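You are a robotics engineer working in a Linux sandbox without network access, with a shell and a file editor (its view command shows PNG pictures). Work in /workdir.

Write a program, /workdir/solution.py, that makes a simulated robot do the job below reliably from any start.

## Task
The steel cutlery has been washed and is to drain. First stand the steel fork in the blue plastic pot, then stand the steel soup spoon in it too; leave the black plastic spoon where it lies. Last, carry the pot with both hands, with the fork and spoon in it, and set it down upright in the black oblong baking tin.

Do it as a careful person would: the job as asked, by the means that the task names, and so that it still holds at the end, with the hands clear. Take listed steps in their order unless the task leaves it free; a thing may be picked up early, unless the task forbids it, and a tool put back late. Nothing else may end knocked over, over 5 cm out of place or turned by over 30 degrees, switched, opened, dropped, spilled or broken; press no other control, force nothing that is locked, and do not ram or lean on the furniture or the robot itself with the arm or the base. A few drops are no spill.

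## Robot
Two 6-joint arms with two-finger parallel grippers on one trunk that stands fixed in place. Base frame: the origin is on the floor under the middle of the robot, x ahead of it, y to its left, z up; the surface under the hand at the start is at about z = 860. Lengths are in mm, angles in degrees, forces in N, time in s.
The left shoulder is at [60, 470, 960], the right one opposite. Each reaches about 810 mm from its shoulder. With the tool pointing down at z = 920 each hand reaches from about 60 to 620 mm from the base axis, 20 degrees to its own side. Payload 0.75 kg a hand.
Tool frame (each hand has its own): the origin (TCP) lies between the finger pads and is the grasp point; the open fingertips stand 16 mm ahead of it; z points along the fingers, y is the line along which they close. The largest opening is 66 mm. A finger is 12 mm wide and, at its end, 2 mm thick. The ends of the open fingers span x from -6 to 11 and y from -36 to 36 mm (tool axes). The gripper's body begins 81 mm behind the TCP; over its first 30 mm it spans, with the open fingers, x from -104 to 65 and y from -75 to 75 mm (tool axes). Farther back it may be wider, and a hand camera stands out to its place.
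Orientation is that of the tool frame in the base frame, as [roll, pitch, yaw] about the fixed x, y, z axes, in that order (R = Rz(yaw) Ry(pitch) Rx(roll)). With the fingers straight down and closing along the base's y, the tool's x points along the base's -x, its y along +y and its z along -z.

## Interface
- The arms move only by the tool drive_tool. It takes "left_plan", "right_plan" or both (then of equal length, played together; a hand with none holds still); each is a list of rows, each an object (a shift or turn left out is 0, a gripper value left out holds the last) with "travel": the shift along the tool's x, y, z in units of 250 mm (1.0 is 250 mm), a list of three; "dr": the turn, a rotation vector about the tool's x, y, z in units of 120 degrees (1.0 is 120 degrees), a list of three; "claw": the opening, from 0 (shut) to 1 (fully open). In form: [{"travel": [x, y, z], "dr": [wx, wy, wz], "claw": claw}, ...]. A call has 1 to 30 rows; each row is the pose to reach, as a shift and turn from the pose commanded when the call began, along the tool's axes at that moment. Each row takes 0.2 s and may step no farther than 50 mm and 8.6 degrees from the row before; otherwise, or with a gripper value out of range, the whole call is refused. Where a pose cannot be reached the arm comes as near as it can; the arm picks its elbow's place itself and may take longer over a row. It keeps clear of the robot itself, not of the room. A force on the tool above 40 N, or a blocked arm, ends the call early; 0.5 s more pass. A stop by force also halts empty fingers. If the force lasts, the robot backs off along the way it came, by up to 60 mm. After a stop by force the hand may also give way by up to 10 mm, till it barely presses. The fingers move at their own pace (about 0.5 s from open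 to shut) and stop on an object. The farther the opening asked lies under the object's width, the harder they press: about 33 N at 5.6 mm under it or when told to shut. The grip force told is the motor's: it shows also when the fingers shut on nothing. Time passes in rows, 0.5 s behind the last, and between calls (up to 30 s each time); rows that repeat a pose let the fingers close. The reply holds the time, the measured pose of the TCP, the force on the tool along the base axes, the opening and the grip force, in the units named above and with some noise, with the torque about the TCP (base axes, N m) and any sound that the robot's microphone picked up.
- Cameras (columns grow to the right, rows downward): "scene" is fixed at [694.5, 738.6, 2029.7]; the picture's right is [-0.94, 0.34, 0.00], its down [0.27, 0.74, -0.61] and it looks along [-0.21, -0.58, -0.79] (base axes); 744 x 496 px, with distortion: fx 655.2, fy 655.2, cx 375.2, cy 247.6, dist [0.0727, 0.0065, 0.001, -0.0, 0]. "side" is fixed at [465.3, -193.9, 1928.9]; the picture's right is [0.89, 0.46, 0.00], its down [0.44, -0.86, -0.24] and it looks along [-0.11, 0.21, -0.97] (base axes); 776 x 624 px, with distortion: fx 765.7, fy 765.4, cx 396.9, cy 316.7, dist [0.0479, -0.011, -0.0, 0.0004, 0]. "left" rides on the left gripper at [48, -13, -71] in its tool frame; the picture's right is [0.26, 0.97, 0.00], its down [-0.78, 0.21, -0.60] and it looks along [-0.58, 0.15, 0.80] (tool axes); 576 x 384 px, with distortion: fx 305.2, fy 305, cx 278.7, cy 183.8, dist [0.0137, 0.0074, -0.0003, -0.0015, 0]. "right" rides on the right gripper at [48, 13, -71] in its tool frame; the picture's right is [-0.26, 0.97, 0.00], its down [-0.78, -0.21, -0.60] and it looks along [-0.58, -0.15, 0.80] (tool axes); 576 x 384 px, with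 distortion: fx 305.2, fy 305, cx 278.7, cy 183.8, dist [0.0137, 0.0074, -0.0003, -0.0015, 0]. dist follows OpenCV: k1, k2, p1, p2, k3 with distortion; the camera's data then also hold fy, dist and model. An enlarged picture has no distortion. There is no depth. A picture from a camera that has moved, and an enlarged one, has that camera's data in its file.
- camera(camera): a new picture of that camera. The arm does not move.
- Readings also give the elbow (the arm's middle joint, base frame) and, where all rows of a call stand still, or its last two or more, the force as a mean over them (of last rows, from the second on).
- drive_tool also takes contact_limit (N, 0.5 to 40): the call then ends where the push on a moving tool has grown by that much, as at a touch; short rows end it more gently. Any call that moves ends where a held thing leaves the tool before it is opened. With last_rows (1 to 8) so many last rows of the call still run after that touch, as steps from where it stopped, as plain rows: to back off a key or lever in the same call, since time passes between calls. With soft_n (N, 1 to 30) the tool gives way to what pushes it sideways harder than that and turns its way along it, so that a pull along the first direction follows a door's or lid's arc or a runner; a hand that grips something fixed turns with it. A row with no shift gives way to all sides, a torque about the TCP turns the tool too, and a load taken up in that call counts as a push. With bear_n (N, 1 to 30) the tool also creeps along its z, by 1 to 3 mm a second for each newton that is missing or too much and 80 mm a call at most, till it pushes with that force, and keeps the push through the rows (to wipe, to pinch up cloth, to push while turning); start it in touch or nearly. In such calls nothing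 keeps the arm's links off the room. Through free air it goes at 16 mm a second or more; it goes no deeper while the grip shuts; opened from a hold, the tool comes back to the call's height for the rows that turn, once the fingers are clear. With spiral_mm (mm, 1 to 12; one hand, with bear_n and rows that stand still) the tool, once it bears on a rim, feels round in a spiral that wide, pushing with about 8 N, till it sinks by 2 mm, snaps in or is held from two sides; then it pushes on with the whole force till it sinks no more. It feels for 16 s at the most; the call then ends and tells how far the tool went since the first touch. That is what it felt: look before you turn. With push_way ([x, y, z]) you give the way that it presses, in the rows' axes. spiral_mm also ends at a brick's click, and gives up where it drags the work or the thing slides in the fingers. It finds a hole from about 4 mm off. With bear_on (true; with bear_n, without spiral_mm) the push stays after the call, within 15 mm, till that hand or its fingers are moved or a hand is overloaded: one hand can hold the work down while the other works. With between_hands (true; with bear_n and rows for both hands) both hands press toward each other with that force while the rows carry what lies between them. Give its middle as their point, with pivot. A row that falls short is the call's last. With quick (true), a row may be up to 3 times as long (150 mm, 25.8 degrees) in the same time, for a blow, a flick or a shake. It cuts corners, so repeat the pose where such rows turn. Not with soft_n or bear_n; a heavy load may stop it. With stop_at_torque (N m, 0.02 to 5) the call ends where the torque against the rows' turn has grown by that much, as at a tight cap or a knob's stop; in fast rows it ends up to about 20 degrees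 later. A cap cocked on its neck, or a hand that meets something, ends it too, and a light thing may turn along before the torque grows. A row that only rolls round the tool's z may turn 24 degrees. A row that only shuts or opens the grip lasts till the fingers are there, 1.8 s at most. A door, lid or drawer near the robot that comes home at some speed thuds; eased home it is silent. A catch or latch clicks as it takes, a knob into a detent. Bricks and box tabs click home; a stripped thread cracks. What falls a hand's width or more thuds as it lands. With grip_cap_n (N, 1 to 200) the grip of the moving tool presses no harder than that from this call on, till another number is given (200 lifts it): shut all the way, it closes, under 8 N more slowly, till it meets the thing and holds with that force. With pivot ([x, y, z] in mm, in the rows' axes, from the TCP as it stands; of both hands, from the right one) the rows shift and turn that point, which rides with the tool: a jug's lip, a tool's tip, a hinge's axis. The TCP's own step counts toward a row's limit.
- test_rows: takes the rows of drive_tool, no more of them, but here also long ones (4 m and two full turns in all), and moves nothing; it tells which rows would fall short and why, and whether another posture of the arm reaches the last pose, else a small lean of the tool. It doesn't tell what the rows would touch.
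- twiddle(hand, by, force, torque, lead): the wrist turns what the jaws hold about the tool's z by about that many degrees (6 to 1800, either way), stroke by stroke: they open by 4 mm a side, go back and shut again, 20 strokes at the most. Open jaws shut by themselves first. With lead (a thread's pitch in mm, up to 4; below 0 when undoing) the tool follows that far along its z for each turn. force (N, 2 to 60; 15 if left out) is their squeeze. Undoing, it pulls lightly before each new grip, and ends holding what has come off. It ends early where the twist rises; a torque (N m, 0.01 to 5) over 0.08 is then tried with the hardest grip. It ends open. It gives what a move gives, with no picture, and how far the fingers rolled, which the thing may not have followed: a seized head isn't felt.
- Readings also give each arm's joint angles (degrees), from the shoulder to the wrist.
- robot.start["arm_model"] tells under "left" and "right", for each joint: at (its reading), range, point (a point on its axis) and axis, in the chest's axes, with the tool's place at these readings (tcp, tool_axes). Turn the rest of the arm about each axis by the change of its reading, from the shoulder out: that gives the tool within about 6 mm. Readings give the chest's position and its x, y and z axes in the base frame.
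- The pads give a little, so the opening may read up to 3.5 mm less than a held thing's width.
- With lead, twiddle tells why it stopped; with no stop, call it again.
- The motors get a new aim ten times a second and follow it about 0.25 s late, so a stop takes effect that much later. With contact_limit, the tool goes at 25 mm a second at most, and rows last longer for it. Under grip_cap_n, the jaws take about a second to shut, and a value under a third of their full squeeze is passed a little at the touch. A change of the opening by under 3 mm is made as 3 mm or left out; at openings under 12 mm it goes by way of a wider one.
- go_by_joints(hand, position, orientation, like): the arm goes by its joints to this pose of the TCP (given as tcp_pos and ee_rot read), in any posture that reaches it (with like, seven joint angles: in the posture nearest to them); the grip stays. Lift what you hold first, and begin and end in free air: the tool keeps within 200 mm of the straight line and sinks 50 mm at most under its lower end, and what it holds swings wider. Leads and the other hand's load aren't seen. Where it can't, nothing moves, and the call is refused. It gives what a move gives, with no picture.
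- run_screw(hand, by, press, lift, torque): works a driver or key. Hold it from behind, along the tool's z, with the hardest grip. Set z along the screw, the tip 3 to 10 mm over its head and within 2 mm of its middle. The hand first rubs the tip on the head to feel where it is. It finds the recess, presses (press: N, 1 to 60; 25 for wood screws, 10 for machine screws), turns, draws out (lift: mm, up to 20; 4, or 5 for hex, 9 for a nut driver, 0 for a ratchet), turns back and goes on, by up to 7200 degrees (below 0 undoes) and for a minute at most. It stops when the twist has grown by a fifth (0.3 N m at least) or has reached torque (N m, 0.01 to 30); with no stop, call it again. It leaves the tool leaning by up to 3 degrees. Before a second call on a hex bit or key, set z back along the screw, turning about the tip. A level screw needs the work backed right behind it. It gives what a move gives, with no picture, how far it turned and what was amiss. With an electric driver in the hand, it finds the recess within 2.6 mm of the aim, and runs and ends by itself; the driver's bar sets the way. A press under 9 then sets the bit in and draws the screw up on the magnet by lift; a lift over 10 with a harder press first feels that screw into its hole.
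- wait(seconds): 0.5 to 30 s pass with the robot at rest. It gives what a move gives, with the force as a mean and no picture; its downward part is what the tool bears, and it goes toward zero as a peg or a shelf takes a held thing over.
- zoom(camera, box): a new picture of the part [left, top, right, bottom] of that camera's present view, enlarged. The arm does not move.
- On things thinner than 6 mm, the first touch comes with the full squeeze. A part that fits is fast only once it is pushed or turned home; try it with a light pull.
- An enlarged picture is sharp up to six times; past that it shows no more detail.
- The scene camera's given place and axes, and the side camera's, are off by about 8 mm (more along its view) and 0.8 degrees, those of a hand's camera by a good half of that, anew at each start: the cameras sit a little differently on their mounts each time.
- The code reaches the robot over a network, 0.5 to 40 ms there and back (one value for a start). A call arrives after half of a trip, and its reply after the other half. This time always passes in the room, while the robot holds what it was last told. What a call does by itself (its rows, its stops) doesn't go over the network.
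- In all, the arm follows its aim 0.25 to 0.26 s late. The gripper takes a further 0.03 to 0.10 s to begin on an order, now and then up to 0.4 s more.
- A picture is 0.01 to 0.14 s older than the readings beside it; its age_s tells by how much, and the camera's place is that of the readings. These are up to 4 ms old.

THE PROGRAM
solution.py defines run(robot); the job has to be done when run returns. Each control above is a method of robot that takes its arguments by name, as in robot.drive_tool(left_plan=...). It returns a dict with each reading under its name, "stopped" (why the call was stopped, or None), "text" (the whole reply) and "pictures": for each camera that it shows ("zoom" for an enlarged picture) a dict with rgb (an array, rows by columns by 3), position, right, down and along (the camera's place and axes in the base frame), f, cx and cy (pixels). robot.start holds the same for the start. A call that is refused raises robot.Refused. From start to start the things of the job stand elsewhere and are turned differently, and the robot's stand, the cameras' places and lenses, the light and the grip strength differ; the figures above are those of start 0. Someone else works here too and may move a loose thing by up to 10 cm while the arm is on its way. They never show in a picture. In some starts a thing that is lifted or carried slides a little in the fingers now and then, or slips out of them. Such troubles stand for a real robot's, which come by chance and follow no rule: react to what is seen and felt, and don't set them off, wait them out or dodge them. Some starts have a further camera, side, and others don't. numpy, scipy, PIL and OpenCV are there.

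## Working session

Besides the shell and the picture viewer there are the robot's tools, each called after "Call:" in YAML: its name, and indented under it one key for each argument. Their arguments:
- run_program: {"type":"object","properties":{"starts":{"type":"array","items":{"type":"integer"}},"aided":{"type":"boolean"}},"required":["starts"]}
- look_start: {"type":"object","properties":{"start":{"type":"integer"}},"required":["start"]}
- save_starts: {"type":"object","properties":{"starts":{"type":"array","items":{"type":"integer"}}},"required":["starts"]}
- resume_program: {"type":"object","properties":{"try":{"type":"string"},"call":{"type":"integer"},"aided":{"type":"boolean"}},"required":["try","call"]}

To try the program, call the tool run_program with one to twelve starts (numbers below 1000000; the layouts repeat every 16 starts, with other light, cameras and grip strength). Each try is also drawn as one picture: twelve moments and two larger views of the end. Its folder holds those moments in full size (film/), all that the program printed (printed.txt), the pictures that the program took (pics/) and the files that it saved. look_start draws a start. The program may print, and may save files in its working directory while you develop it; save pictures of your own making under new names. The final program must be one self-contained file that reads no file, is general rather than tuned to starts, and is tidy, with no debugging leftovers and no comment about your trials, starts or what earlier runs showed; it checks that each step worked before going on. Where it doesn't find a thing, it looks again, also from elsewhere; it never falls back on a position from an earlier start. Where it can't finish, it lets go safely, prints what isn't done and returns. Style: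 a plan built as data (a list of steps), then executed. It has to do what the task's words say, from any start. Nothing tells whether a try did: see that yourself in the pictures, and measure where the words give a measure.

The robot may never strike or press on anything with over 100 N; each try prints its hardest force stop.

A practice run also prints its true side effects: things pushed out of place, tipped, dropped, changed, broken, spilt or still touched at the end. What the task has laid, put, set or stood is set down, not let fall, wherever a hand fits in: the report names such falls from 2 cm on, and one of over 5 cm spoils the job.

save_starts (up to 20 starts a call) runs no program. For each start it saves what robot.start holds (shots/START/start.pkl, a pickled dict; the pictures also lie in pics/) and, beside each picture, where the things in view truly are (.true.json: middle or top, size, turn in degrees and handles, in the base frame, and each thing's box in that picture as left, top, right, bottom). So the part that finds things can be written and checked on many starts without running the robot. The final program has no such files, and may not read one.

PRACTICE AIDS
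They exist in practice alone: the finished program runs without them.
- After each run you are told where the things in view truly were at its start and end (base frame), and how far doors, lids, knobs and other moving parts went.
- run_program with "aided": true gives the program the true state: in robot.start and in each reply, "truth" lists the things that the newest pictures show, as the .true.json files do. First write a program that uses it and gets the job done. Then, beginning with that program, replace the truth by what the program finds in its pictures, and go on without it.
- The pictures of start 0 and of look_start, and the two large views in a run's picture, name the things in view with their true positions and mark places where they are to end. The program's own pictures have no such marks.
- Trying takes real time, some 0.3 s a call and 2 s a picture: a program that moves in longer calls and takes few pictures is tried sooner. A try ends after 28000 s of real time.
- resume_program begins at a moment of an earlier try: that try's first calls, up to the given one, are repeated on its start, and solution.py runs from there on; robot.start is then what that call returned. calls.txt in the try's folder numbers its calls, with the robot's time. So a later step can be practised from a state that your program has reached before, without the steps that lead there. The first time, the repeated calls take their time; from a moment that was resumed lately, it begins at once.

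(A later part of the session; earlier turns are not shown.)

```bash
cd /workdir && sed -n 420,900p src/d_job.py
```

```text
        if np.isfinite(cost) and all(gap > least for gap, least in zip(clearances, (25.0, 12.0))):
            return pose
    return mouth.shifted(40.0 * UP - 30.0 * level(heading))


def check_pot_is_at(job, view, pot):
    """Raise a Setback, with the hand drawn up and the pot found anew, unless the view shows the pot there."""
    if pot is None or pot_mismatch(view, pot) > 0.3:
        job.rig.rise(job.held.arm, LOOKOUT_Z + 20.0, step=12.0)
        survey(job, ("pot",))
        raise Setback("the pot is not under the hand")


def note_standing(job, kind, heading, doubtful=False):
    """Count a piece that has left the hand at the pot as standing in it, unless it is seen lying.
    Where there is doubt, or no new handle shows over the rim, it is sought from every viewpoint."""
    job.room.standing[kind], before = heading, job.rig.wide
    found = survey(job, ("pot",), glanced=[kind])
    shows = any(new_over_rim(before[camera], view, job.room.pot) > 220.0 for camera, view in job.rig.wide.items())
    if kind in found or ((doubtful or not shows) and kind in survey(job, ("pot",), sought=[kind])):
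        del job.room.standing[kind]
        raise Setback(f"the {kind} lies beside the pot")


def stand_in_pot(job, kind):
    rig, held, arm, count = job.rig, job.held, job.held.arm, len(job.room.standing)
    rig.grip([arm], 0.0)
    check_grip(job)
    head_z = arm.pose.then(held.in_hand).place([PIECE_LENGTH, 0, 0])[2]
    rig.rise(arm, max(CLEAR_Z, arm.pose.at[2] + COUNTER_Z + POT_HEIGHT + 30.0 - head_z))
    view = None if held.swung else look_at_load(job)
    heading = choose_heading(arm, held.in_hand, job.room)[1]
    if held.swung or heading is None:
        lay_down(job)
        raise Setback(f"this grip on the {kind} will not do")
    mouth = insertion(held.in_hand, job.room.pot, heading, count)[0]
    rig.travel(arm, pot_lookout(job, view, mouth, heading), job.room, [held.points()])
    view = look_at_load(job)
    pot = pot_near(view, job.room.pot)
    check_pot_is_at(job, view, pot)
    pot = upright_about(pot, POT_HEIGHT)
    for stage, step in ((0, 20.0), (1, 10.0)):
        for _ in range(3):
            rig.settle({arm: insertion(held.in_hand, pot, heading, count)[stage]}, step=step, within=4.0)
            view = look_at_load(job)
            pot = upright_about(pot_by_rim(view, pot) or pot, POT_HEIGHT)
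            check_pot_is_at(job, view, pot)
            tip = arm.pose.then(held.in_hand).place([PIECE_LENGTH, 0, 0])
            if norm((tip - pot.at)[:2]) < 20.0:
                break
    missing = arm.forward(arm.aim).at - arm.pose.at
    rig.move({arm: insertion(held.in_hand, pot, heading, count)[2].shifted(missing + 12.0 * UP)}, step=10.0)
    check_grip(job)
    rig.lower_to_touch([arm], 42.0)
    check_pot_is_at(job, look_at_load(job), pot)
    rig.grip([arm], PICK_GAP / FULL_GAP)
    job.held, job.room.standing[kind] = None, heading
    rig.move({arm: arm.forward(arm.aim).shifted(45.0 * UP - 40.0 * level(heading))}, step=12.0, claw=1.0)
    rig.move({arm: arm.forward(arm.aim).shifted(70.0 * UP)})
    note_standing(job, kind, heading)


# ---------------------------------------------------------------- carrying the pot

GRIP_HEIGHT = 84.0
GRIP_PITCH = 65.0
GRIP_REACH = 33.5          # how far from the pot's axis a hand's open fingertips meet its wall
GRIP_GAP = 62.0
SQUEEZE = (12.0, 17.0)     # the least and the usual force between the hands
FORCE_ROOM = 30.0          # a reading that keeps well short of the robot's stop
LIFT = TIN_HEIGHT + 20.0
SLIDE_LIMIT = 9.0
STAND_OFF = 70.0
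SPOT_RANGE = np.array([82.0, 54.0])            # how far from the tin's middle the pot may be set down


def cradle(pot, heading, back=0.0):
    """The tool pose in which both open fingertips touch the pot's wall, or stand so far back from it."""
    axes = pointing(heading, GRIP_PITCH)
    return pot.then(Pose(UP * GRIP_HEIGHT - level(heading) * (GRIP_REACH + back) - axes @ FINGER_END, axes))


@dataclass
class Carry:
    """The pot pressed between the fingertips of the two hands."""
    headings: dict       # from where each hand presses, in the pot's axes
    aims: dict           # the tool poses aimed at, in the pot's axes
    stood: dict          # the standing pot as each hand's camera showed it
    tins: dict           # the tin as each fixed camera showed it
    origin: Pose         # where the pot was taken, by the fixed cameras
    pot: Pose            # where it is meant to be, by the fixed cameras
    offset: np.ndarray   # from a place by the fixed cameras to the same place by the arms' readings
    force: float = SQUEEZE[1]
    slid: float = 0.0    # how far the pot has slid down between the fingers
    lifted: bool = False

    @property
    def across(self):
        """The way from the left hand to the right one."""
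        left, right = self.headings.values()
        return self.pot.axes @ level(heading_of(level(left) - level(right)))

    @property
    def height(self):
        return self.pot.at[2] - COUNTER_Z

    def goals(self):
        return {arm: self.pot.shifted(self.offset).then(aim) for arm, aim in self.aims.items()}

    def trim(self, arm, shift):
        self.aims[arm] = self.aims[arm].shifted(np.clip(shift, -7.0, 7.0) @ self.pot.axes)

    def squeeze(self, reaching=False):
        """Press the hands together; less hard when reaching so far that friction fills the force readings."""
        excess = max(norm(arm.force) for arm in self.headings) - FORCE_ROOM
        self.force = float(np.clip(self.force - max(excess, -2.0), *SQUEEZE)) if reaching else SQUEEZE[1]
        for arm in self.headings:
            arm.push = -arm.side * self.force * self.across

    def relax(self, share):
        """Let the aims follow the hands where the pot holds them apart, so that only the squeeze bears on it."""
        left, right = (arm.pose.at - goal.at for arm, goal in self.goals().items())
        for arm in self.headings:
            self.trim(arm, share / 2 * arm.side * (right - left) * [1, 1, 0])


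def choose_spot(headings, pot, tin):
    """The cost and pose of the best spot in the tin: as near its middle as both arms reach with ease.
    The pot may be turned on the way, which lets the farther arm reach straighter."""
    grid = np.array(list(product(np.linspace(-1, 1, 9), np.linspace(-1, 1, 7))))
    places = tin.place(np.pad(grid * SPOT_RANGE, ((0, 0), (0, 1)))) * [1, 1, 0] + UP * COUNTER_Z
    begin, options = on_counter(*pot.at[:2], pot.heading), []
    for twist in (-30.0, -15.0, 0.0, 15.0, 30.0):
        costs = norm(grid) ** 2 + abs(twist) / 40
        for arm, heading in headings.items():
            tool = cradle(Pose(LIFT * UP), heading + twist)
            costs += overreach(arm.stretch(Pose(tool.at + places, tool.axes)))
        spot = Pose(places[costs.argmin()], turn(0, 0, twist))
        way = [begin.toward(spot, share).shifted(LIFT * UP) for share in np.linspace(0, 1, 6)] + [spot]
        cramps = (cramp(arm, [cradle(pose, heading) for pose in way] + [cradle(spot, heading, 40.0)])
                  for arm, heading in headings.items())
        options.append((costs.min() + sum(cramps), spot))
    return cheapest(options)


def choose_headings(rig, room):
    """From where each hand is to come at the pot: as nearly opposite as the arms' reach allows."""
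    options = []
    for left, right in product(range(-110, -39, 10), range(40, 111, 10)):
        headings = dict(zip(rig.arms.values(), (left, right)))
        cost = ((180 - right + left) / 36) ** 2 if 130 <= right - left <= 180 else np.inf
        for arm, heading in headings.items():
            back = cradle(room.pot, heading, STAND_OFF)
            cost += strain(arm, [back.shifted(110.0 * UP), back.shifted(55.0 * UP), back, cradle(room.pot, heading)])
        if np.isfinite(cost):
            options.append((cost + choose_spot(headings, room.pot, room.tin)[0], headings))
    headings = cheapest(options)[1]
    if not headings:
        raise Setback("the two hands cannot reach both the pot and the tin")
    return headings


def pot_in_cradle(rig, arm, back=0.0, slid=0.0):
    """The pot as a hand's camera shows it at the fingertips, or so far before them; or None."""
    view, expected = rig.look(arm.hand), arm.pose.then(cradle(Pose(np.zeros(3)), 0.0, back).inverse())
    fits = [fit_outline(view, expected.shifted(UP * z), body_border(POT_BODY), pot_edge, (5, 5, 8, 8, 8, 0.01),
                        (12, 8, 5, 3, 2, 1.5), (0, 0, GRIP_HEIGHT)) for z in (-slid, -slid - 12.0)]
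    return best_of(fits, seen=0.25, support=0.55)


def take_pot(job, _):
    rig = job.rig
    survey(job, ("pot", "tin"))
    headings = choose_headings(rig, job.room)
    pots = dict.fromkeys(headings, job.room.pot)
    for arm, heading in headings.items():
        rig.travel(arm, cradle(pots[arm], heading, STAND_OFF).shifted(110.0 * UP), job.room, claw=1.0)
    for back in (STAND_OFF, 30.0):
        check_pot_has_stayed(job)
        rig.settle({arm: cradle(pots[arm], heading, back) for arm, heading in headings.items()})
        for arm in headings:
            pot = pot_near(rig.look(arm.hand), pots[arm])
            if not pot:
                raise Setback(f"the pot is not before the {arm.hand} hand")
            pots[arm] = upright_about(pot, GRIP_HEIGHT)
    rig.settle({arm: cradle(pots[arm], heading, 10.0) for arm, heading in headings.items()}, step=8.0,
               claw=GRIP_GAP / FULL_GAP)
    stood = {arm: pot_in_cradle(rig, arm, 10.0) for arm in headings}
    if not all(stood.values()):
        back_away(rig, headings)
        raise Setback("the pot is not between the hands")
    tins = {camera: find_tin(view.without([job.room.pot.place(POT_BODY)], 4)) for camera, view in rig.wide.items()}
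    origin, middle = on_counter(*job.room.pot.at[:2]), np.mean([pot.at for pot in pots.values()], 0)
    aims = {arm: arm.forward(arm.aim).shifted(level(heading) * 8.0 - middle) for arm, heading in headings.items()}
    job.carry = carry = Carry(headings, aims, stood, tins, origin, origin, middle - origin.at)
    rig.move(carry.goals(), step=3.0)
    for _ in range(3):
        carry.relax(0.8)
        carry.squeeze()
        for arm, goal in carry.goals().items():
            arm.aim = arm.line(goal, 10.0)[-1]         # not as a move, so that the friction stays taken up inward
        rig.move(carry.goals(), hold=2)


def back_away(rig, headings):
    for arm in headings:
        arm.push = np.zeros(3)
    rig.grip(headings, 1.0)
    rig.move({arm: arm.forward(arm.aim).shifted(8.0 * UP - 45.0 * level(heading_of(arm.pose.axes[:, 2])))
              for arm in headings}, step=8.0)


def let_go_of_pot(job):
    carry, job.carry, job.pot_let_go = job.carry, None, True
    job.room.pot = on_counter(*carry.pot.at[:2])
    back_away(job.rig, carry.headings)


def steady_pot(job):
    """Look at the pot from both hands, and trim their aims so that it hangs upright where it is meant to."""
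    carry = job.carry
    pots = {arm: pot for arm in carry.headings if (pot := pot_in_cradle(job.rig, arm, slid=carry.slid))}
    carry.relax(0.6)
    if not pots:
        if min(arm.grip_force for arm in carry.headings) > 1.0:
            return
        let_go_of_pot(job)
        raise Setback("the pot is no longer between the hands")
    tips = [pot.inverse().then(arm.pose).place(FINGER_END) for arm, pot in pots.items()]
    carry.slid = np.mean(tips, 0)[2] - GRIP_HEIGHT
    leans = [pot.axes[:, 2] - carry.pot.axes @ carry.stood[arm].axes[:, 2] for arm, pot in pots.items()]
    moves = [pot.place(UP * GRIP_HEIGHT) - carry.stood[arm].place(UP * GRIP_HEIGHT) for arm, pot in pots.items()]
    miss = carry.pot.at - carry.origin.at - np.mean(moves, 0)
    lean = np.mean(leans, 0) @ carry.across
    for arm in carry.headings:
        carry.trim(arm, 0.5 * miss + 0.6 * arm.side * GRIP_REACH * lean * UP)


def shift_pot(job, goal, stride):
    """Carry the pot to a pose in short moves, with a look after each, even one that was stopped."""
    carry, begin = job.carry, job.carry.pot
    count = int(max(norm(goal.at - begin.at) / stride, abs(goal.heading - begin.heading) / 6.0)) + 1
    for share in np.linspace(0, 1, count + 1)[1:]:
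        carry.pot = begin.toward(goal, share)
        carry.squeeze(reaching=norm((goal.at - begin.at)[:2]) > 1.0)
        try:
            job.rig.move(carry.goals(), step=stride / 3, hold=0)
        finally:
            steady_pot(job)


def raised(pot, height):
    return on_counter(*pot.at[:2], pot.heading, height)


def check_tin_has_stayed(job):
    """Raise a Setback, with its new place noted, if a fixed camera shows the tin elsewhere past the arms."""
    carry = job.carry
    for camera, before in carry.tins.items():
        view = job.rig.look(camera).without([carry.pot.place(POT_BODY)], 6)
        tin = before and (best_of([fit_tin(view, before, (8, 4, 3))], seen=0.25, support=0.82) or find_tin(view))
        if tin:
            twist = wrapped(2 * (tin.heading - before.heading)) / 2
            if norm(tin.at - before.at) < 12.0 and abs(twist) < 6.0:
                return
            job.room.tin = Pose(job.room.tin.at + tin.at - before.at, turn(0, 0, job.room.tin.heading + twist))
            carry.tins = {camera: tin}
            raise Setback("the tin has been moved")


def set_pot_down(job):
    """Lower the pot till it stands, which shows in the fingers' sliding down its wall, and let go."""
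    carry = job.carry
    if carry.height > 20.0:
        shift_pot(job, raised(carry.pot, 20.0), 12.0)
    hung = carry.slid
    while carry.slid > hung - 3.5 and carry.height > -12.0:
        shift_pot(job, raised(carry.pot, carry.height - 4.0), 5.0)
    let_go_of_pot(job)


def put_pot_back(job):
    shift_pot(job, raised(job.carry.pot, LIFT), 12.0)
    shift_pot(job, raised(job.carry.origin, LIFT), 28.0)
    set_pot_down(job)


def take_up_friction(job):
    """Raise each hand's aim till the hand begins to follow, so that neither runs ahead and tips the pot."""
    carry = job.carry
    late = {arm: arm.pose.at[2] + 1.5 for arm in carry.headings}
    for _ in range(8):
        late = {arm: height for arm, height in late.items() if arm.pose.at[2] < height}
        if not late:
            break
        for arm in late:
            carry.trim(arm, 2.5 * UP)
        carry.squeeze()
        job.rig.move(carry.goals(), hold=0)


def lift_pot(job, _):
    carry = job.carry
    if carry.height < 1.0:
        take_up_friction(job)
    while carry.height < LIFT - 1.0 and carry.slid < SLIDE_LIMIT:
        shift_pot(job, raised(carry.pot, min(1.3 * carry.height + 7.0, LIFT)), 18.0)
    if carry.slid >= SLIDE_LIMIT:
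        set_pot_down(job)
        raise Setback("it slides between the fingers")
    carry.lifted = True


def carry_pot(job, _):
    carry = job.carry
    spot = choose_spot(carry.headings, carry.pot, job.room.tin)[1]
    if not spot:
        put_pot_back(job)
        raise Setback("the tin is out of reach with this hold on the pot")
    if norm((spot.at - carry.pot.at)[:2]) > 1.0:
        if carry.height < LIFT - 1.0:
            shift_pot(job, raised(carry.pot, LIFT), 14.0)
        shift_pot(job, raised(spot, LIFT), 28.0)
    for height in (TIN_HEIGHT + 5.0, 20.0):
        check_tin_has_stayed(job)
        shift_pot(job, raised(spot, height), 12.0)
    check_tin_has_stayed(job)
    set_pot_down(job)


def look_over(job, _):
    found = survey(job, ("pot", "tin"))
    place = found["tin"].inverse().place(found["pot"].at)
    job.pot_in_tin = job.pot_let_go = bool(np.all(np.abs(place[:2]) < TIN_HALF - 30.0))
    if not job.pot_in_tin:
        raise Setback("it stands elsewhere")


# ---------------------------------------------------------------- the plan

def is_taken_up(job, kind):
    return kind in job.room.standing or bool(job.held and job.held.kind == kind)


@dataclass(frozen=True)
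class Step:
    says: str
    act: Callable
    thing: str
    done: Callable
    tries: int = 14


PLAN = [
    Step("pick up the fork", pick_up, "fork", is_taken_up),
    Step("stand the fork in the pot", stand_in_pot, "fork", lambda job, kind: kind in job.room.standing),
    Step("pick up the spoon", pick_up, "spoon", is_taken_up),
    Step("stand the spoon in the pot", stand_in_pot, "spoon", lambda job, kind: kind in job.room.standing),
    Step("take the pot in both hands", take_pot, "pot", lambda job, _: job.pot_let_go or job.carry),
    Step("lift the pot", lift_pot, "pot", lambda job, _: job.pot_let_go or (job.carry and job.carry.lifted)),
    Step("set the pot down in the tin", carry_pot, "pot", lambda job, _: job.pot_let_go),
    Step("see the pot stand in the tin", look_over, "pot", lambda job, _: job.pot_in_tin),
]


def steps_left(job):
    return [step for step in PLAN if not step.done(job, step.thing)]


def attempt(job, says, act, *arguments):
    try:
        act(job, *arguments)
    except (Setback, job.rig.robot.Refused) as setback:
        print(f"Could not {says}: {setback}.")
        job.rig.fixed_cameras.reverse()


def run(robot):
    """Always go on with the first step whose result does not hold, so that what was lost is done again."""
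    job, tries = Job(robot), Counter()
    while steps_left(job):
        step = steps_left(job)[0]
        tries[step] += 1
        if tries[step] > step.tries:
            break
        attempt(job, step.says, step.act, step.thing)
    undone = "; ".join(step.says for step in steps_left(job))
    if job.held:
        attempt(job, f"lay the {job.held.kind} down", lay_down)
    for says, act in (("put the pot back", put_pot_back), ("set the pot down", set_pot_down)):
        if job.carry:
            attempt(job, says, act)
    for arm in job.free_arms():
        attempt(job, f"take the {arm.hand} hand away", park, arm)
    print(f"Not done: {undone}." if undone else "The pot stands in the tin with the fork and the spoon in it.")
```

```bash
cd /workdir && cat src/a_head.py && cat src/z_dev.py && cat tmp/cs.py && cat tr.sh pic.py
```

```text
"""Stand the steel fork and the steel soup spoon in the blue pot, then carry the pot
with both hands into the baking tin.

The fixed cameras tell roughly where things are.  Every touch is then aimed with the
hand's own camera, because only that shares the errors of the arm's readings.
Lengths are in mm, angles in degrees, forces in N.
"""
from collections import Counter
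from copy import copy
from dataclasses import dataclass, field, replace
from itertools import product
from typing import Callable

import cv2
import numpy as np
from scipy.fft import irfft2, rfft2
from scipy.optimize import least_squares
from scipy.spatial import ConvexHull, cKDTree
from scipy.spatial.transform import Rotation

COUNTER_Z = 860.0
WORK_AREA = (150.0, 780.0, -480.0, 520.0)      # x from, x to, y from, y to
HANDS = ("left", "right")
UP = np.array([0.0, 0.0, 1.0])

PIECE_LENGTH = 190.0
PIECE_TOP = 5.0                                # a lying handle's upper face over the counter
POT_HEIGHT = 115.0
POT_FLOOR = 7.0
POT_PROFILE = ((0.0, 39.8), (23.0, 43.0), (46.0, 45.3), (69.0, 46.8), (92.0, 47.7), (115.0, 47.5))
POT_RADIUS = 48.0
TIN_HALF = np.array([147.5, 117.5])
TIN_HEIGHT = 35.0
FINGERTIP = 16.0                               # ahead of the TCP
FULL_GAP = 66.0


class Setback(Exception):
    """A step did not work out as planned; it may be tried again."""


# ---------------------------------------------------------------- geometry

def turn(*rotvec):
    return Rotation.from_rotvec(np.radians(rotvec)).as_matrix()


def turn_of(matrix):
    return np.degrees(Rotation.from_matrix(matrix).as_rotvec())


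def level(heading):
    """The level unit vector with this heading."""
    return np.array([np.cos(np.radians(heading)), np.sin(np.radians(heading)), 0.0])


def heading_of(vector):
    return float(np.degrees(np.arctan2(vector[1], vector[0])))


def wrapped(angle):
    return (angle + 180.0) % 360.0 - 180.0


def norm(vector, axis=-1):
    return np.linalg.norm(vector, axis=axis)


@dataclass
class Pose:
    at: np.ndarray
    axes: np.ndarray = field(default_factory=lambda: np.eye(3))

    def place(self, points):
        return np.asarray(points, float) @ self.axes.T + self.at

    def then(self, other):
        return Pose(self.place(other.at), self.axes @ other.axes)

    def inverse(self):
        return Pose(-self.at @ self.axes, self.axes.T)

    def shifted(self, shift):
        return Pose(self.at + shift, self.axes)

    def toward(self, other, share):
        swing = turn(*turn_of(other.axes @ self.axes.T) * share)
        return Pose(self.at + (other.at - self.at) * share, swing @ self.axes)

    @property
    def heading(self):
        return heading_of(self.axes[:, 0])

    @property
    def tilt(self):
        return float(np.degrees(np.arccos(np.clip(self.axes[2, 2], -1.0, 1.0))))


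def on_counter(x, y, heading=0.0, height=0.0):
    return Pose(np.array([x, y, COUNTER_Z + height]), turn(0, 0, heading))


def ring(radius, height, count=36):
    angles = np.linspace(0, 2 * np.pi, count, endpoint=False)
    return np.stack([radius * np.cos(angles), radius * np.sin(angles), np.full(count, height)], 1)


def rounded_box(half, corner, height):
    circle = ring(corner, height, 24) @ turn(0, 0, 7.5).T
    return circle + np.sign(circle) * [*(half - corner), 0.0]


def mirrored(side):
    """A closed flat outline, anticlockwise, from the half of it that has y > 0."""
    side = np.asarray(side, float)
    return np.pad(np.vstack([side * [1, -1], side[::-1]]), ((0, 0), (0, 1)))


def bowl(middle, length, width):
    angles = np.radians(np.linspace(168, 6, 14))
    return list(zip(middle + length * np.cos(angles), width * np.sin(angles)))


# A piece of cutlery has its origin at the end of its handle and its x toward its head.
NECK = 134.0
HANDLE = [(0, 5.0), (2.5, 7.3), (38, 7.3), (NECK, 3.2)]
OUTLINES = {
    "fork": mirrored(HANDLE + [(150.5, 12.3), (159, 12.3), (190, 11.3)]),
    "spoon": mirrored(HANDLE + bowl(162, 28, 19.2)),
}
PIECE_PARTS = {kind: (points[points[:, 0] <= NECK], points[points[:, 0] >= NECK]) for kind, points in OUTLINES.items()}
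# The pot and the tin have their origin in the middle of their foot.
POT_BODY = np.vstack([ring(radius, height) for height, radius in POT_PROFILE])
TIN_BODY = np.vstack([rounded_box(TIN_HALF, 25.0, TIN_HEIGHT), rounded_box(TIN_HALF - 4, 21.0, 2.0)])
# Sections through a finger, from its tip back: x from, x to, y from and y to (both beyond the pad), z.
FINGER_SECTIONS = ((-2.2, 8.4, 0.0, 0.2, 16.0), (-12.5, 14.4, 2.7, 13.6, -14.0), (-27.0, 23.0, 6.4, 32.0, -55.0))


def finger_body(side, gap):
    return np.array([(x, side * (0.518 * gap + y), z) for *spans, z in FINGER_SECTIONS
                     for x in spans[:2] for y in spans[2:]])


# ================================================================ DEV ONLY
import pickle as _pickle, traceback as _tb, sys as _sys
np.set_printoptions(precision=1, suppress=True, linewidth=200)
_real_run = run
_N = [0]
_LOG = open('trace.txt', 'w')
_print = print
def print(*a, **k):
    k.pop('file', None); _print(*a, file=_LOG, flush=True, **k)
    t = ' '.join(str(x) for x in a)
    if t.startswith(('Could not', 'Not done', 'The pot stands', 'STOP', 'SOUND', 'RESULT', 'Traceback')): _print(f'[{_N[0]}]', t[:1500] if t.startswith('Trace') else t[:230])
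def _fmt(v):
    if isinstance(v, Pose): return f"<{v.at} h{v.heading:.0f} t{v.tilt:.1f}>"
    if isinstance(v, Fit): return f"Fit({_fmt(v.pose)} seen {v.seen:.2f} sup {v.support:.2f})"
    if isinstance(v, Grasp): return f"Grasp({v.arm.hand} s{v.along} a{v.pitch})"
    if isinstance(v, Arm): return v.hand
    if isinstance(v, dict): return '{' + ', '.join(f"{_fmt(k)}: {_fmt(x)}" for k, x in v.items()) + '}'
    if isinstance(v, (tuple, list)): return '(' + ', '.join(_fmt(x) for x in v) + ')'
    if isinstance(v, float): return f"{v:.2f}"
    return str(v)[:60]
def _trace(name):
    f = globals()[name]
    def g(*a, **k):
        r = f(*a, **k)
        extra = ''
        if name == 'best_of':
            extra = _sys._getframe(1).f_code.co_name + ' ' + ' '.join(f"{x.seen:.2f}/{x.support:.2f}" for x in a[0])
        print(f"   [{_N[0]}] {name} {extra} {[x for x in a if isinstance(x, str)]} -> {_fmt(r)}")
        return r
    globals()[name] = g
for _n in ('best_of', 'recognise', 'survey', 'choose_grasp', 'choose_headings', 'pot_mismatch', 'pot_lookout', 'pot_by_rim', 'find_pot', 'new_over_rim'): _trace(_n)
_send = Rig.send
def _send2(self, rows, *a):
    try: _send(self, rows, *a)
    finally:
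        f = _sys._getframe(2)
        names = []
        while f and f.f_code.co_name != 'attempt': names.append(f.f_code.co_name); f = f.f_back
        for arm in rows[0]:
            r = self.robot.last; aim = arm.forward(arm.aim)
            print(f"[{_N[0]}] t={r['time']} {'<'.join(names[:3])} {arm.hand[0]} n={len(rows)} p={arm.pose.at} d={arm.pose.at - aim.at} dR={turn_of(arm.pose.axes @ aim.axes.T)} F={r[arm.hand + '_contact_force']} gap={arm.gap} g={r[arm.hand + '_gripper_force']}" + (' ' + str(r.get('sound')) if r.get('sound') else ''))
Rig.send = _send2
_steady = steady_pot
def steady_pot(job):
    c = job.carry; before = {a: p.at.copy() for a, p in c.aims.items()}
    _steady(job)
    print(f"   [{_N[0]}] steady meant={c.pot.at} h{c.pot.heading:.0f} force {c.force:.1f} slid {c.slid:.1f} trims", [(p.at - before[a]) @ c.pot.axes.T for a, p in c.aims.items()])
_attempt = attempt
def attempt(job, says, act, *a):
    print('==', says); _attempt(job, says, act, *a)
class _Proxy:
    def __init__(s, robot): s.r = robot; s.start = robot.start; s.Refused = robot.Refused; s.log = []; s.last = robot.start; s.truth = {}
    def __getattr__(s, name):
        def call(**k):
            _N[0] += 1
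            try: r = getattr(s.r, name)(**k)
            except s.Refused as e:
                s.log.append((name, k, str(e))); raise
            s.log.append((name, k, r)); s.last = r
            if r.get('stopped'): print('STOP', r['text'][:400].replace('\n', ' | '))
            if 'heard' in r['text'] or 'sound' in r['text']: print('SOUND', [l for l in r['text'].split('\n') if 'heard' in l or 'sound' in l])
            if name in ('camera', 'zoom'):
                for t in r.get('truth') or []:
                    if t['name'] not in ('fork', 'soup spoon', 'salad spoon', 'cutlery pot', 'pie tin'): continue
                    v = (t.get('centre'), t.get('yaw'), t.get('tilt'))
                    if s.truth.get(t['name']) != v:
                        s.truth[t['name']] = v; print(f"      TRUTH [{_N[0]}] {t['name']} {v} {t.get('foot_top_z')}")
            return r
        return call
def run(robot):
    p = _Proxy(robot)
    try: _real_run(p)
    except Exception: print(_tb.format_exc())
    if getattr(robot, 'replay', False) is not True:
        import io
        def slim(r):
            if not isinstance(r, dict) or not r.get('pictures'): return r
            return {**r, 'pictures': {c: {**q, 'rgb': cv2.imencode('.png', np.asarray(q['rgb']))[1] if False else None} for c, q in r['pictures'].items()}}
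        _pickle.dump((slim(p.start), [(n, k, slim(r)) for n, k, r in p.log]), open('log.pkl', 'wb'))
"""carry summary"""
import re,sys,numpy as np
for run in sys.argv[1:]:
    print('#',run); o=''; on=False
    for l in open(f'/workdir/runs/{run}/trace.txt'):
        m=re.match(r'\[(\d+)\] t=\S+ (\S+) ([lr]) n=\d+ p=\[(.*?)\] d=\[(.*?)\] dR.* F=\[(.*?)\] gap=(\S+) g=(\S+)',l)
        if m and re.search('^move<take_pot|take_up_fr|shift_pot|set_pot_down|grip<back',m[2]):
            on=True; F=np.array(m[6].split(','),float); d=np.array(m[5].split(),float)
            if m[3]=='l':
                if o: print(o)
                o=f"{m[1]} {m[2].split('<')[1][:9]}"
            o+=f" | {m[3]} z{float(m[4].split()[2]):.0f} d{np.round(d).astype(int)} F{np.linalg.norm(F):.0f} g{m[8]}"
        elif m: on=False
        t=re.search(r'TRUTH \[\d+\] cutlery pot \(\[(.*?)\], \S+ (\d+)\) \[(\d+)',l)
        if t and on: o=re.sub(r' POT.*','',o)+f" POT {t[1].replace('.0','')} t{t[2]} foot{t[3]}"
        s=re.search(r'steady meant=\[(.*?)\] (h\S+ force \S+ slid \S+)',l)
        if s: o+=f" meant z{float(s[1].split()[2]):.0f} {s[2]}"
        if l.startswith(('Could','STOP')): print(o); o=''; print(l[:150].rstrip())
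    print(o)
#!/bin/bash
# tr.sh run from to : the trace between two call numbers
python3 - "$@" <<'P'
import sys,re
run,a,b=sys.argv[1],int(sys.argv[2]),int(sys.argv[3]); skip=sys.argv[4] if len(sys.argv)>4 else 'lower_to_touch|hover'; n=0
for l in open(f'/workdir/runs/{run}/trace.txt'):
    m=re.search(r'\[(\d+)\] ',l[:22])
    if m: n=int(m.group(1))
    if a<=n<=b and not re.search(skip,l): print(re.sub(r' dR=\[.*?\]','',re.sub(r' +',' ',l.rstrip()))[:190])
P
"""pic.py cols width run:call[,call..] ... -> tmp/a.png ; call ranges a-b give all hand pictures, a+b all pictures"""
import sys; sys.path.insert(0,'/workdir/tmp')
from lib import *
ims=[]
for a in sys.argv[3:]:
    run,calls=a.split(':'); start,log=load(run)
    ns=[]
    for c in calls.split(','):
        if '-' in c: lo,hi=map(int,c.split('-')); ns+=[n for n in range(lo,min(hi+1,len(log))) if log[n][0]=='camera' and log[n][1]['camera'] in HANDS]
        elif '+' in c: lo,hi=map(int,c.split('+')); ns+=[n for n in range(lo,min(hi+1,len(log))) if log[n][0] in('camera','zoom')]
        else: ns.append(int(c))
    for n in ns:
        im=list(log[n][2]['pictures'].values())[0]['rgb'][...,::-1].copy(); cv2.putText(im,f'{run}:{n}',(5,22),0,.7,(0,255,0),2); ims.append(im)
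sheet(ims,int(sys.argv[1]),'tmp/a.png',int(sys.argv[2]))
```

```bash
cd /workdir && python3 tmp/cs.py 023_start7 023_start23 2>&1 | cut -c1-220 | head -150
```

```text
# 023_start7

Could not pick up the fork: the fork is no longer under the hand.
176 take_pot | l z956 d[ 0  2 -1] F15 g1.3 | r z940 d[ 1 -2  0] F16 g1.1
177 take_pot | l z957 d[ 1 -1  0] F20 g3.7 | r z939 d[0 1 0] F27 g4.4
178 take_pot | l z958 d[1 0 0] F26 g5.5 | r z939 d[1 0 0] F28 g5.1
179 take_pot | l z958 d[1 0 0] F28 g5.9 | r z939 d[1 0 0] F28 g5.5
180 take_up_f | l z961 d[1 0 1] F20 g5.3 | r z939 d[ 1  0 -3] F20 g5.8
181 take_up_f | l z962 d[1 0 2] F18 g5.0 | r z939 d[ 1  0 -5] F19 g6.0
182 take_up_f | l z963 d[ 1 -1  4] F17 g5.4 | r z939 d[ 1  0 -8] F19 g5.7
183 take_up_f | l z964 d[ 0 -1  5] F17 g5.1 | r z940 d[  0   0 -10] F21 g4.8
184 take_up_f | l z965 d[ 0 -1  5] F16 g5.6 | r z940 d[  0   0 -12] F20 g5.7
185 take_up_f | l z966 d[ 0 -2  6] F15 g5.1 | r z942 d[  0  -1 -13] F20 g5.7
186 shift_pot | l z971 d[-1 -1  4] F19 g3.9 | r z948 d[  0  -1 -13] F22 g5.3 POT 350, 53, 931 t8 foot866 meant z867 h0 force 17.0 slid -2.7
189 shift_pot | l z974 d[-1 -1  4] F19 g5.5 | r z955 d[  0  -1 -15] F21 g5.5 POT 350, 52, 936 t6 foot873 meant z876 h0 force 17.0 slid -3.7
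192 shift_pot | l z972 d[-2  0 -7] F20 g3.1 | r z986 d[0 2 4] F15 g4.3 POT 349, 43, 949 t16 foot879 meant z888 h0 force 17.0 slid -0.2
195 shift_pot | l z986 d[ -2   0 -11] F21 g3.6 | r z1001 d[-1  1  8] F17 g4.3 POT 350, 43, 964 t16 foot895 meant z903 h0 force 17.0 slid -0.6
198 shift_pot | l z1005 d[ 0  2 -7] F23 g6.2 | r z1003 d[0 0 4] F20 g8.0 POT 350, 51, 976 t4 foot914 meant z915 h0 force 17.0 slid -3.6
201 shift_pot | l z1018 d[-3 -4  7] F23 g5.7 | r z985 d[ -4   1 -11] F28 g6.2 POT 374, 66, 974 t22 foot901 meant z915 h-2 force 17.0 slid -1.2
204 shift_pot | l z1010 d[-1  0  4] F27 g7.3 | r z990 d[  0  -1 -13] F33 g7.0 POT 406, 65, 971 t13 foot902 meant z915 h-4 force 17.0 slid -3.7
207 shift_pot | l z993 d[-2  0 -8] F25 g3.7 | r z1012 d[ 1 -1  5] F27 g5.2 POT 431, 56, 973 t15 foot904 meant z915 h-6 force 14.4 slid -1.3
210 shift_pot | l z994 d[ -2   0 -10] F28 g3.9 | r z1015 d[ 0  1 10] F30 g5.3 POT 456, 64, 975 t15 foot906 meant z915 h-8 force 16.4 slid -1.4
213 shift_pot | l z1007 d[ 1 -1  0] F23 g5.2 | r z992 d[-1 -2 -7] F31 g5.3 POT 488, 83, 970 t15 foot901 meant z915 h-9 force 16.2 slid -0.7
216 shift_pot | l z1012 d[-2 -3  8] F23 g5.0 | r z988 d[ -3   1 -18] F34 g5.0 POT 513, 92, 970 t23 foot898 meant z915 h-11 force 15.3 slid -0.9
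219 shift_pot | l z992 d[ 1  2 -7] F25 g3.1 | r z1013 d[ 1 -2  1] F30 g5.1 POT 538, 78, 971 t11 foot903 meant z915 h-13 force 12.0 slid -1.6
222 shift_pot | l z990 d[ -1   2 -11] F26 g4.0 | r z1017 d[-1  2  8] F26 g3.8 POT 560, 85, 972 t13 foot903 meant z915 h-15 force 12.2 slid -1.4
226 shift_pot | l z985 d[  1   2 -10] F19 g4.7 | r z1006 d[0 2 9] F14 g5.2 POT 563, 86, 964 t10 foot898 meant z908 h-15 force 17.0 slid -2.2
229 shift_pot | l z983 d[ 1  2 -7] F18 g6.4 | r z988 d[0 0 2] F14 g7.3 POT 563, 92, 954 t7 foot889
233 shift_pot | l z987 d[-2 -5  8] F18 g5.5 | r z964 d[ -2   1 -13] F10 g5.2 POT 567, 98, 946 t24 foot874 meant z890 h-15 force 17.0 slid -1.2
236 shift_pot | l z975 d[-1 -5 13] F21 g7.0 | r z953 d[ -1  -2 -22] F30 g5.9 POT 568, 97, 934 t23 foot861 meant z880 h-15 force 17.0 slid -1.3
STOP time: 293.3 | left_tcp_pos: [556.8, 125.0, 968.8] | left_ee_rot: [177.4, 66.1, 92.8] | left_contact_force: [-2.6, 2.1, -1.0] | left_wrist_torque:
240 shift_pot | l z969 d[0 0 0] F3 g1.2 | r z953 d[1 0 0] F3 g1.1 POT 568, 95, 931 t19 foot859 meant z876 h-15 force 17.0 slid -2.2
Could not set the pot down in the tin: stopped in row 7 (right hand): the force on the tool passed its limit at 40 N (the readings are from after the
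244 shift_pot | l z965 d[ 0 -2  8] F18 g5.7 | r z957 d[  0  -3 -35] F19 g4.9 POT 566, 94, 931 t15 foot860 meant z884 h-15 force 17.0 slid -4.1
247 shift_pot | l z969 d[ 1 -2  6] F17 g5.5 | r z964 d[  1  -2 -44] F23 g4.9 POT 566, 95, 937 t15 foot866 meant z892 h-15 force 17.0 slid -4.0
250 shift_pot | l z982 d[ 2 -2 11] F16 g6.5 | r z974 d[  1  -1 -49] F21 g5.3 POT 567, 97, 949 t18 foot877
254 shift_pot | l z951 d[-3 -3 -9] F16 g3.9 | r z1000 d[  0   2 -20] F12 g3.8 POT 559, 74, 937 t24 foot861 meant z890 h-15 force 17.0 slid 5.0
257 shift_pot | l z943 d[-10 -11 -13] F11 g2.2 | r z1020 d[-8  9 12] F26 g0.2 POT 556, 64, 946 t47 foot863
260 back_away | l z946 d[ -1  -1 -11] F13 g0.1 | r z1009 d[0 2 1] F6 g0.3
Could not set the pot down in the tin: the pot is no longer between the hands.

Could not see the pot stand in the tin: cannot find the pot.

Could not see the pot stand in the tin: cannot find the pot.

Could not see the pot stand in the tin: cannot find the pot.

Could not see the pot stand in the tin: cannot find the pot.

Could not see the pot stand in the tin: cannot find the pot.

Could not see the pot stand in the tin: cannot find the pot.

Could not see the pot stand in the tin: cannot find the pot.

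Could not see the pot stand in the tin: cannot find the pot.

Could not see the pot stand in the tin: cannot find the pot.

Could not see the pot stand in the tin: cannot find the pot.

Could not see the pot stand in the tin: cannot find the pot.

Could not see the pot stand in the tin: cannot find the pot.

Could not see the pot stand in the tin: cannot find the pot.

Could not see the pot stand in the tin: cannot find the pot.

# 023_start23

STOP time: 48.6 | left_tcp_pos: [337.1, 186.0, 943.9] | left_ee_rot: [-179.9, 29.5, 21.0] | left_contact_force: [-6.9, 3.9, -2.8] | left_wrist_torque:

Could not pick up the fork: stopped in row 7 (left hand): the held thing left the tool; the commanded pose is now the measured one.

Could not stand the fork in the pot: the fork is not in the hand.
195 take_pot | l z956 d[ 0  1 -2] F15 g1.6 | r z939 d[ 2 -2  0] F18 g1.2
196 take_pot | l z956 d[ 1 -2 -1] F22 g4.8 | r z937 d[ 0  1 -2] F24 g4.5
197 take_pot | l z957 d[ 0 -1 -1] F24 g5.4 | r z937 d[ 0  0 -2] F25 g4.5
198 take_pot | l z957 d[ 1  0 -1] F25 g4.9 | r z937 d[ 1  0 -2] F28 g4.8
199 take_up_f | l z964 d[ 0 -2  4] F18 g5.7 | r z936 d[ 0  0 -6] F19 g5.3
200 take_up_f | l z967 d[-1 -3  6] F16 g5.6 | r z936 d[-1  0 -9] F20 g5.6
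201 take_up_f | l z968 d[-1 -3  7] F14 g5.6 | r z935 d[ -2   0 -12] F21 g5.0
202 take_up_f | l z968 d[-1 -4  8] F13 g5.2 | r z935 d[ -2   0 -14] F20 g5.4
203 take_up_f | l z969 d[-1 -4  9] F12 g5.6 | r z935 d[ -2   0 -16] F21 g4.8
204 take_up_f | l z970 d[-2 -4  9] F14 g5.0 | r z936 d[ -2  -1 -18] F22 g5.4
205 take_up_f | l z970 d[-2 -4 10] F12 g6.1 | r z937 d[ -2  -1 -20] F23 g5.4
206 take_up_f | l z971 d[-1 -5 10] F14 g5.5 | r z939 d[ -1   0 -20] F23 g5.3
207 shift_pot | l z975 d[-2 -3  8] F19 g4.9 | r z947 d[ -1  -1 -19] F23 g5.6 POT 350, 52, 937 t16 foot866 meant z867 h0 force 17.0 slid -7.7
210 shift_pot | l z976 d[ 0 -2  7] F20 g5.1 | r z959 d[  1  -3 -15] F22 g5.4 POT 354, 49, 944 t7 foot879 meant z876 h0 force 17.0 slid -8.6
213 shift_pot | l z974 d[ 1 -1  0] F14 g3.8 | r z988 d[2 0 5] F17 g4.6 POT 357, 41, 954 t16 foot883 meant z888 h0 force 17.0 slid -3.7
216 shift_pot | l z978 d[ -1   0 -10] F20 g4.6 | r z1000 d[0 2 8] F16 g4.1 POT 353, 43, 961 t18 foot888 meant z903 h0 force 17.0 slid -1.6
219 shift_pot | l z991 d[ -2   1 -14] F23 g4.9 | r z1010 d[0 1 9] F16 g5.1 POT 352, 44, 974 t18 foot902 meant z915 h0 force 17.0 slid -2.9
222 shift_pot | l z1005 d[ 0  1 -5] F29 g7.3 | r z997 d[ 1 -2 -1] F30 g8.1 POT 376, 58, 977 t5 foot914 meant z915 h-2 force 17.0 slid -8.2
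225 shift_pot | l z1009 d[-2 -2  4] F24 g6.3 | r z986 d[ -2  -1 -11] F30 g6.2 POT 397, 67, 975 t17 foot903 meant z915 h-3 force 16.9 slid -9.1
228 shift_pot | l z1000 d[1 0 1] F26 g6.1 | r z992 d[ 2 -2 -9] F32 g6.5 POT 426, 69, 972 t6 foot908 meant z915 h-5 force 16.4 slid -10.1
231 shift_pot | l z990 d[-1  0 -6] F25 g4.1 | r z1007 d[0 0 5] F28 g4.8 POT 446, 69, 974 t14 foot906 meant z915 h-7 force 14.5 slid -9.3
234 shift_pot | l z988 d[ -2   0 -10] F27 g4.8 | r z1008 d[-2  1  9] F30 g4.9 POT 469, 76, 973 t15 foot904 meant z915 h-8 force 16.3 slid -8.9
237 shift_pot | l z992 d[ 1  2 -8] F27 g7.0 | r z1001 d[0 1 5] F32 g7.1 POT 497, 89, 972 t5 foot908 meant z915 h-10 force 16.6 slid -9.1
240 shift_pot | l z1007 d[-4 -6  7] F22 g4.7 | r z979 d[ -5   1 -16] F30 g5.4 POT 520, 102, 968 t25 foot894 meant z915 h-12 force 14.7 slid -3.7
243 shift_pot | l z1004 d[-3 -4  9] F23 g5.0 | r z982 d[ -3  -1 -19] F37 g4.7 POT 548, 107, 968 t24 foot895 meant z915 h-13 force 14.8 slid -5.0
246 shift_pot | l z986 d[ 1  3 -4] F26 g3.9 | r z1007 d[ 0 -2 -2] F32 g4.0 POT 569, 102, 967 t11 foot900
251 shift_pot | l z974 d[ -2  -2 -10] F15 g3.2 | r z1016 d[-1  1 16] F22 g3.8 POT 562, 96, 968 t23 foot894 meant z908 h-15 force 17.0 slid -6.2
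254 shift_pot | l z965 d[ -2   0 -16] F17 g4.8 | r z1006 d[ 0  2 21] F17 g4.2 POT 563, 97, 958 t23 foot884
259 shift_pot | l z958 d[  1   5 -17] F20 g6.0 | r z987 d[ 0  2 19] F17 g6.1 POT 567, 102, 947 t17 foot877 meant z890 h-15 force 17.0 slid -8.2
262 shift_pot | l z964 d[ 2  0 -5] F17 g5.6 | r z946 d[ 0  1 -6] F11 g5.9 POT 571, 112, 931 t19 foot859 meant z880 h-15 force 17.0 slid -8.7
267 shift_pot | l z966 d[ 1 -2  4] F20 g4.8 | r z944 d[  0   0 -11] F23 g5.2 POT 571, 112, 932 t22 foot859 meant z876 h-15 force 17.0 slid -9.1
270 shift_pot | l z965 d[ 1 -3 13] F21 g6.3 | r z945 d[  1  -2 -14] F29 g5.5 POT 571, 111, 932 t22 foot859 meant z872 h-15 force 17.0 slid -9.9
STOP time: 316.4 | left_tcp_pos: [561.0, 142.7, 961.2] | left_ee_rot: [177.0, 66.0, 92.5] | left_contact_force: [-0.8, 1.2, -1.0] | left_wrist_torque:
273 shift_pot | l z961 d[0 0 0] F2 g0.6 | r z945 d[0 0 0] F10 g1.2 POT 572, 111, 931 t19 foot858 meant z868 h-15 force 17.0 slid -11.5
Could not set the pot down in the tin: stopped in row 6 (right hand): the force on the tool passed its limit at 40 N (the readings are from after the
278 shift_pot | l z958 d[ 1 -4 13] F19 g6.1 | r z946 d[  1  -3 -28] F23 g5.7 POT 569, 111, 932 t20 foot858 meant z879 h-15 force 17.0 slid -13.9
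281 shift_pot | l z957 d[ 2 -2  6] F16 g5.7 | r z954 d[  1  -3 -36] F19 g5.5 POT 568, 111, 936 t15 foot864 meant z889 h-15 force 17.0 slid -14.7
284 shift_pot | l z966 d[ 2 -2  6] F17 g6.2 | r z964 d[  1  -2 -44] F21 g6.2 POT 568, 112, 946 t15 foot874
289 shift_pot | l z942 d[ -6 -10  -9] F10 g2.4 | r z1004 d[-4  3 -1] F9 g1.3 POT 554, 89, 949 t43 foot868 meant z890 h-15 force 17.0 slid -17.3
292 shift_pot | l z933 d[ -9  -9 -15] F27 g2.0 | r z1011 d[-9  9 11] F34 g0.9 POT 563, 96, 944 t45 foot862
295 back_away | l z936 d[ -2  -1 -12] F11 g0.0 | r z999 d[-2  3 -1] F14 g0.1
Could not set the pot down in the tin: the pot is no longer between the hands.

Could not see the pot stand in the tin: cannot find the pot.

Could not see the pot stand in the tin: cannot find the pot.

Could not see the pot stand in the tin: cannot find the pot.

Could not see the pot stand in the tin: cannot find the pot.

Could not see the pot stand in the tin: cannot find the pot.

Could not see the pot stand in the tin: cannot find the pot.

Could not see the pot stand in the tin: cannot find the pot.

Could not see the pot stand in the tin: cannot find the pot.

Could not see the pot stand in the tin: cannot find the pot.

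Could not see the pot stand in the tin: cannot find the pot.

Could not see the pot stand in the tin: cannot find the pot.

Could not see the pot stand in the tin: cannot find the pot.

Could not see the pot stand in the tin: cannot find the pot.

Could not see the pot stand in the tin: cannot find the pot.
```

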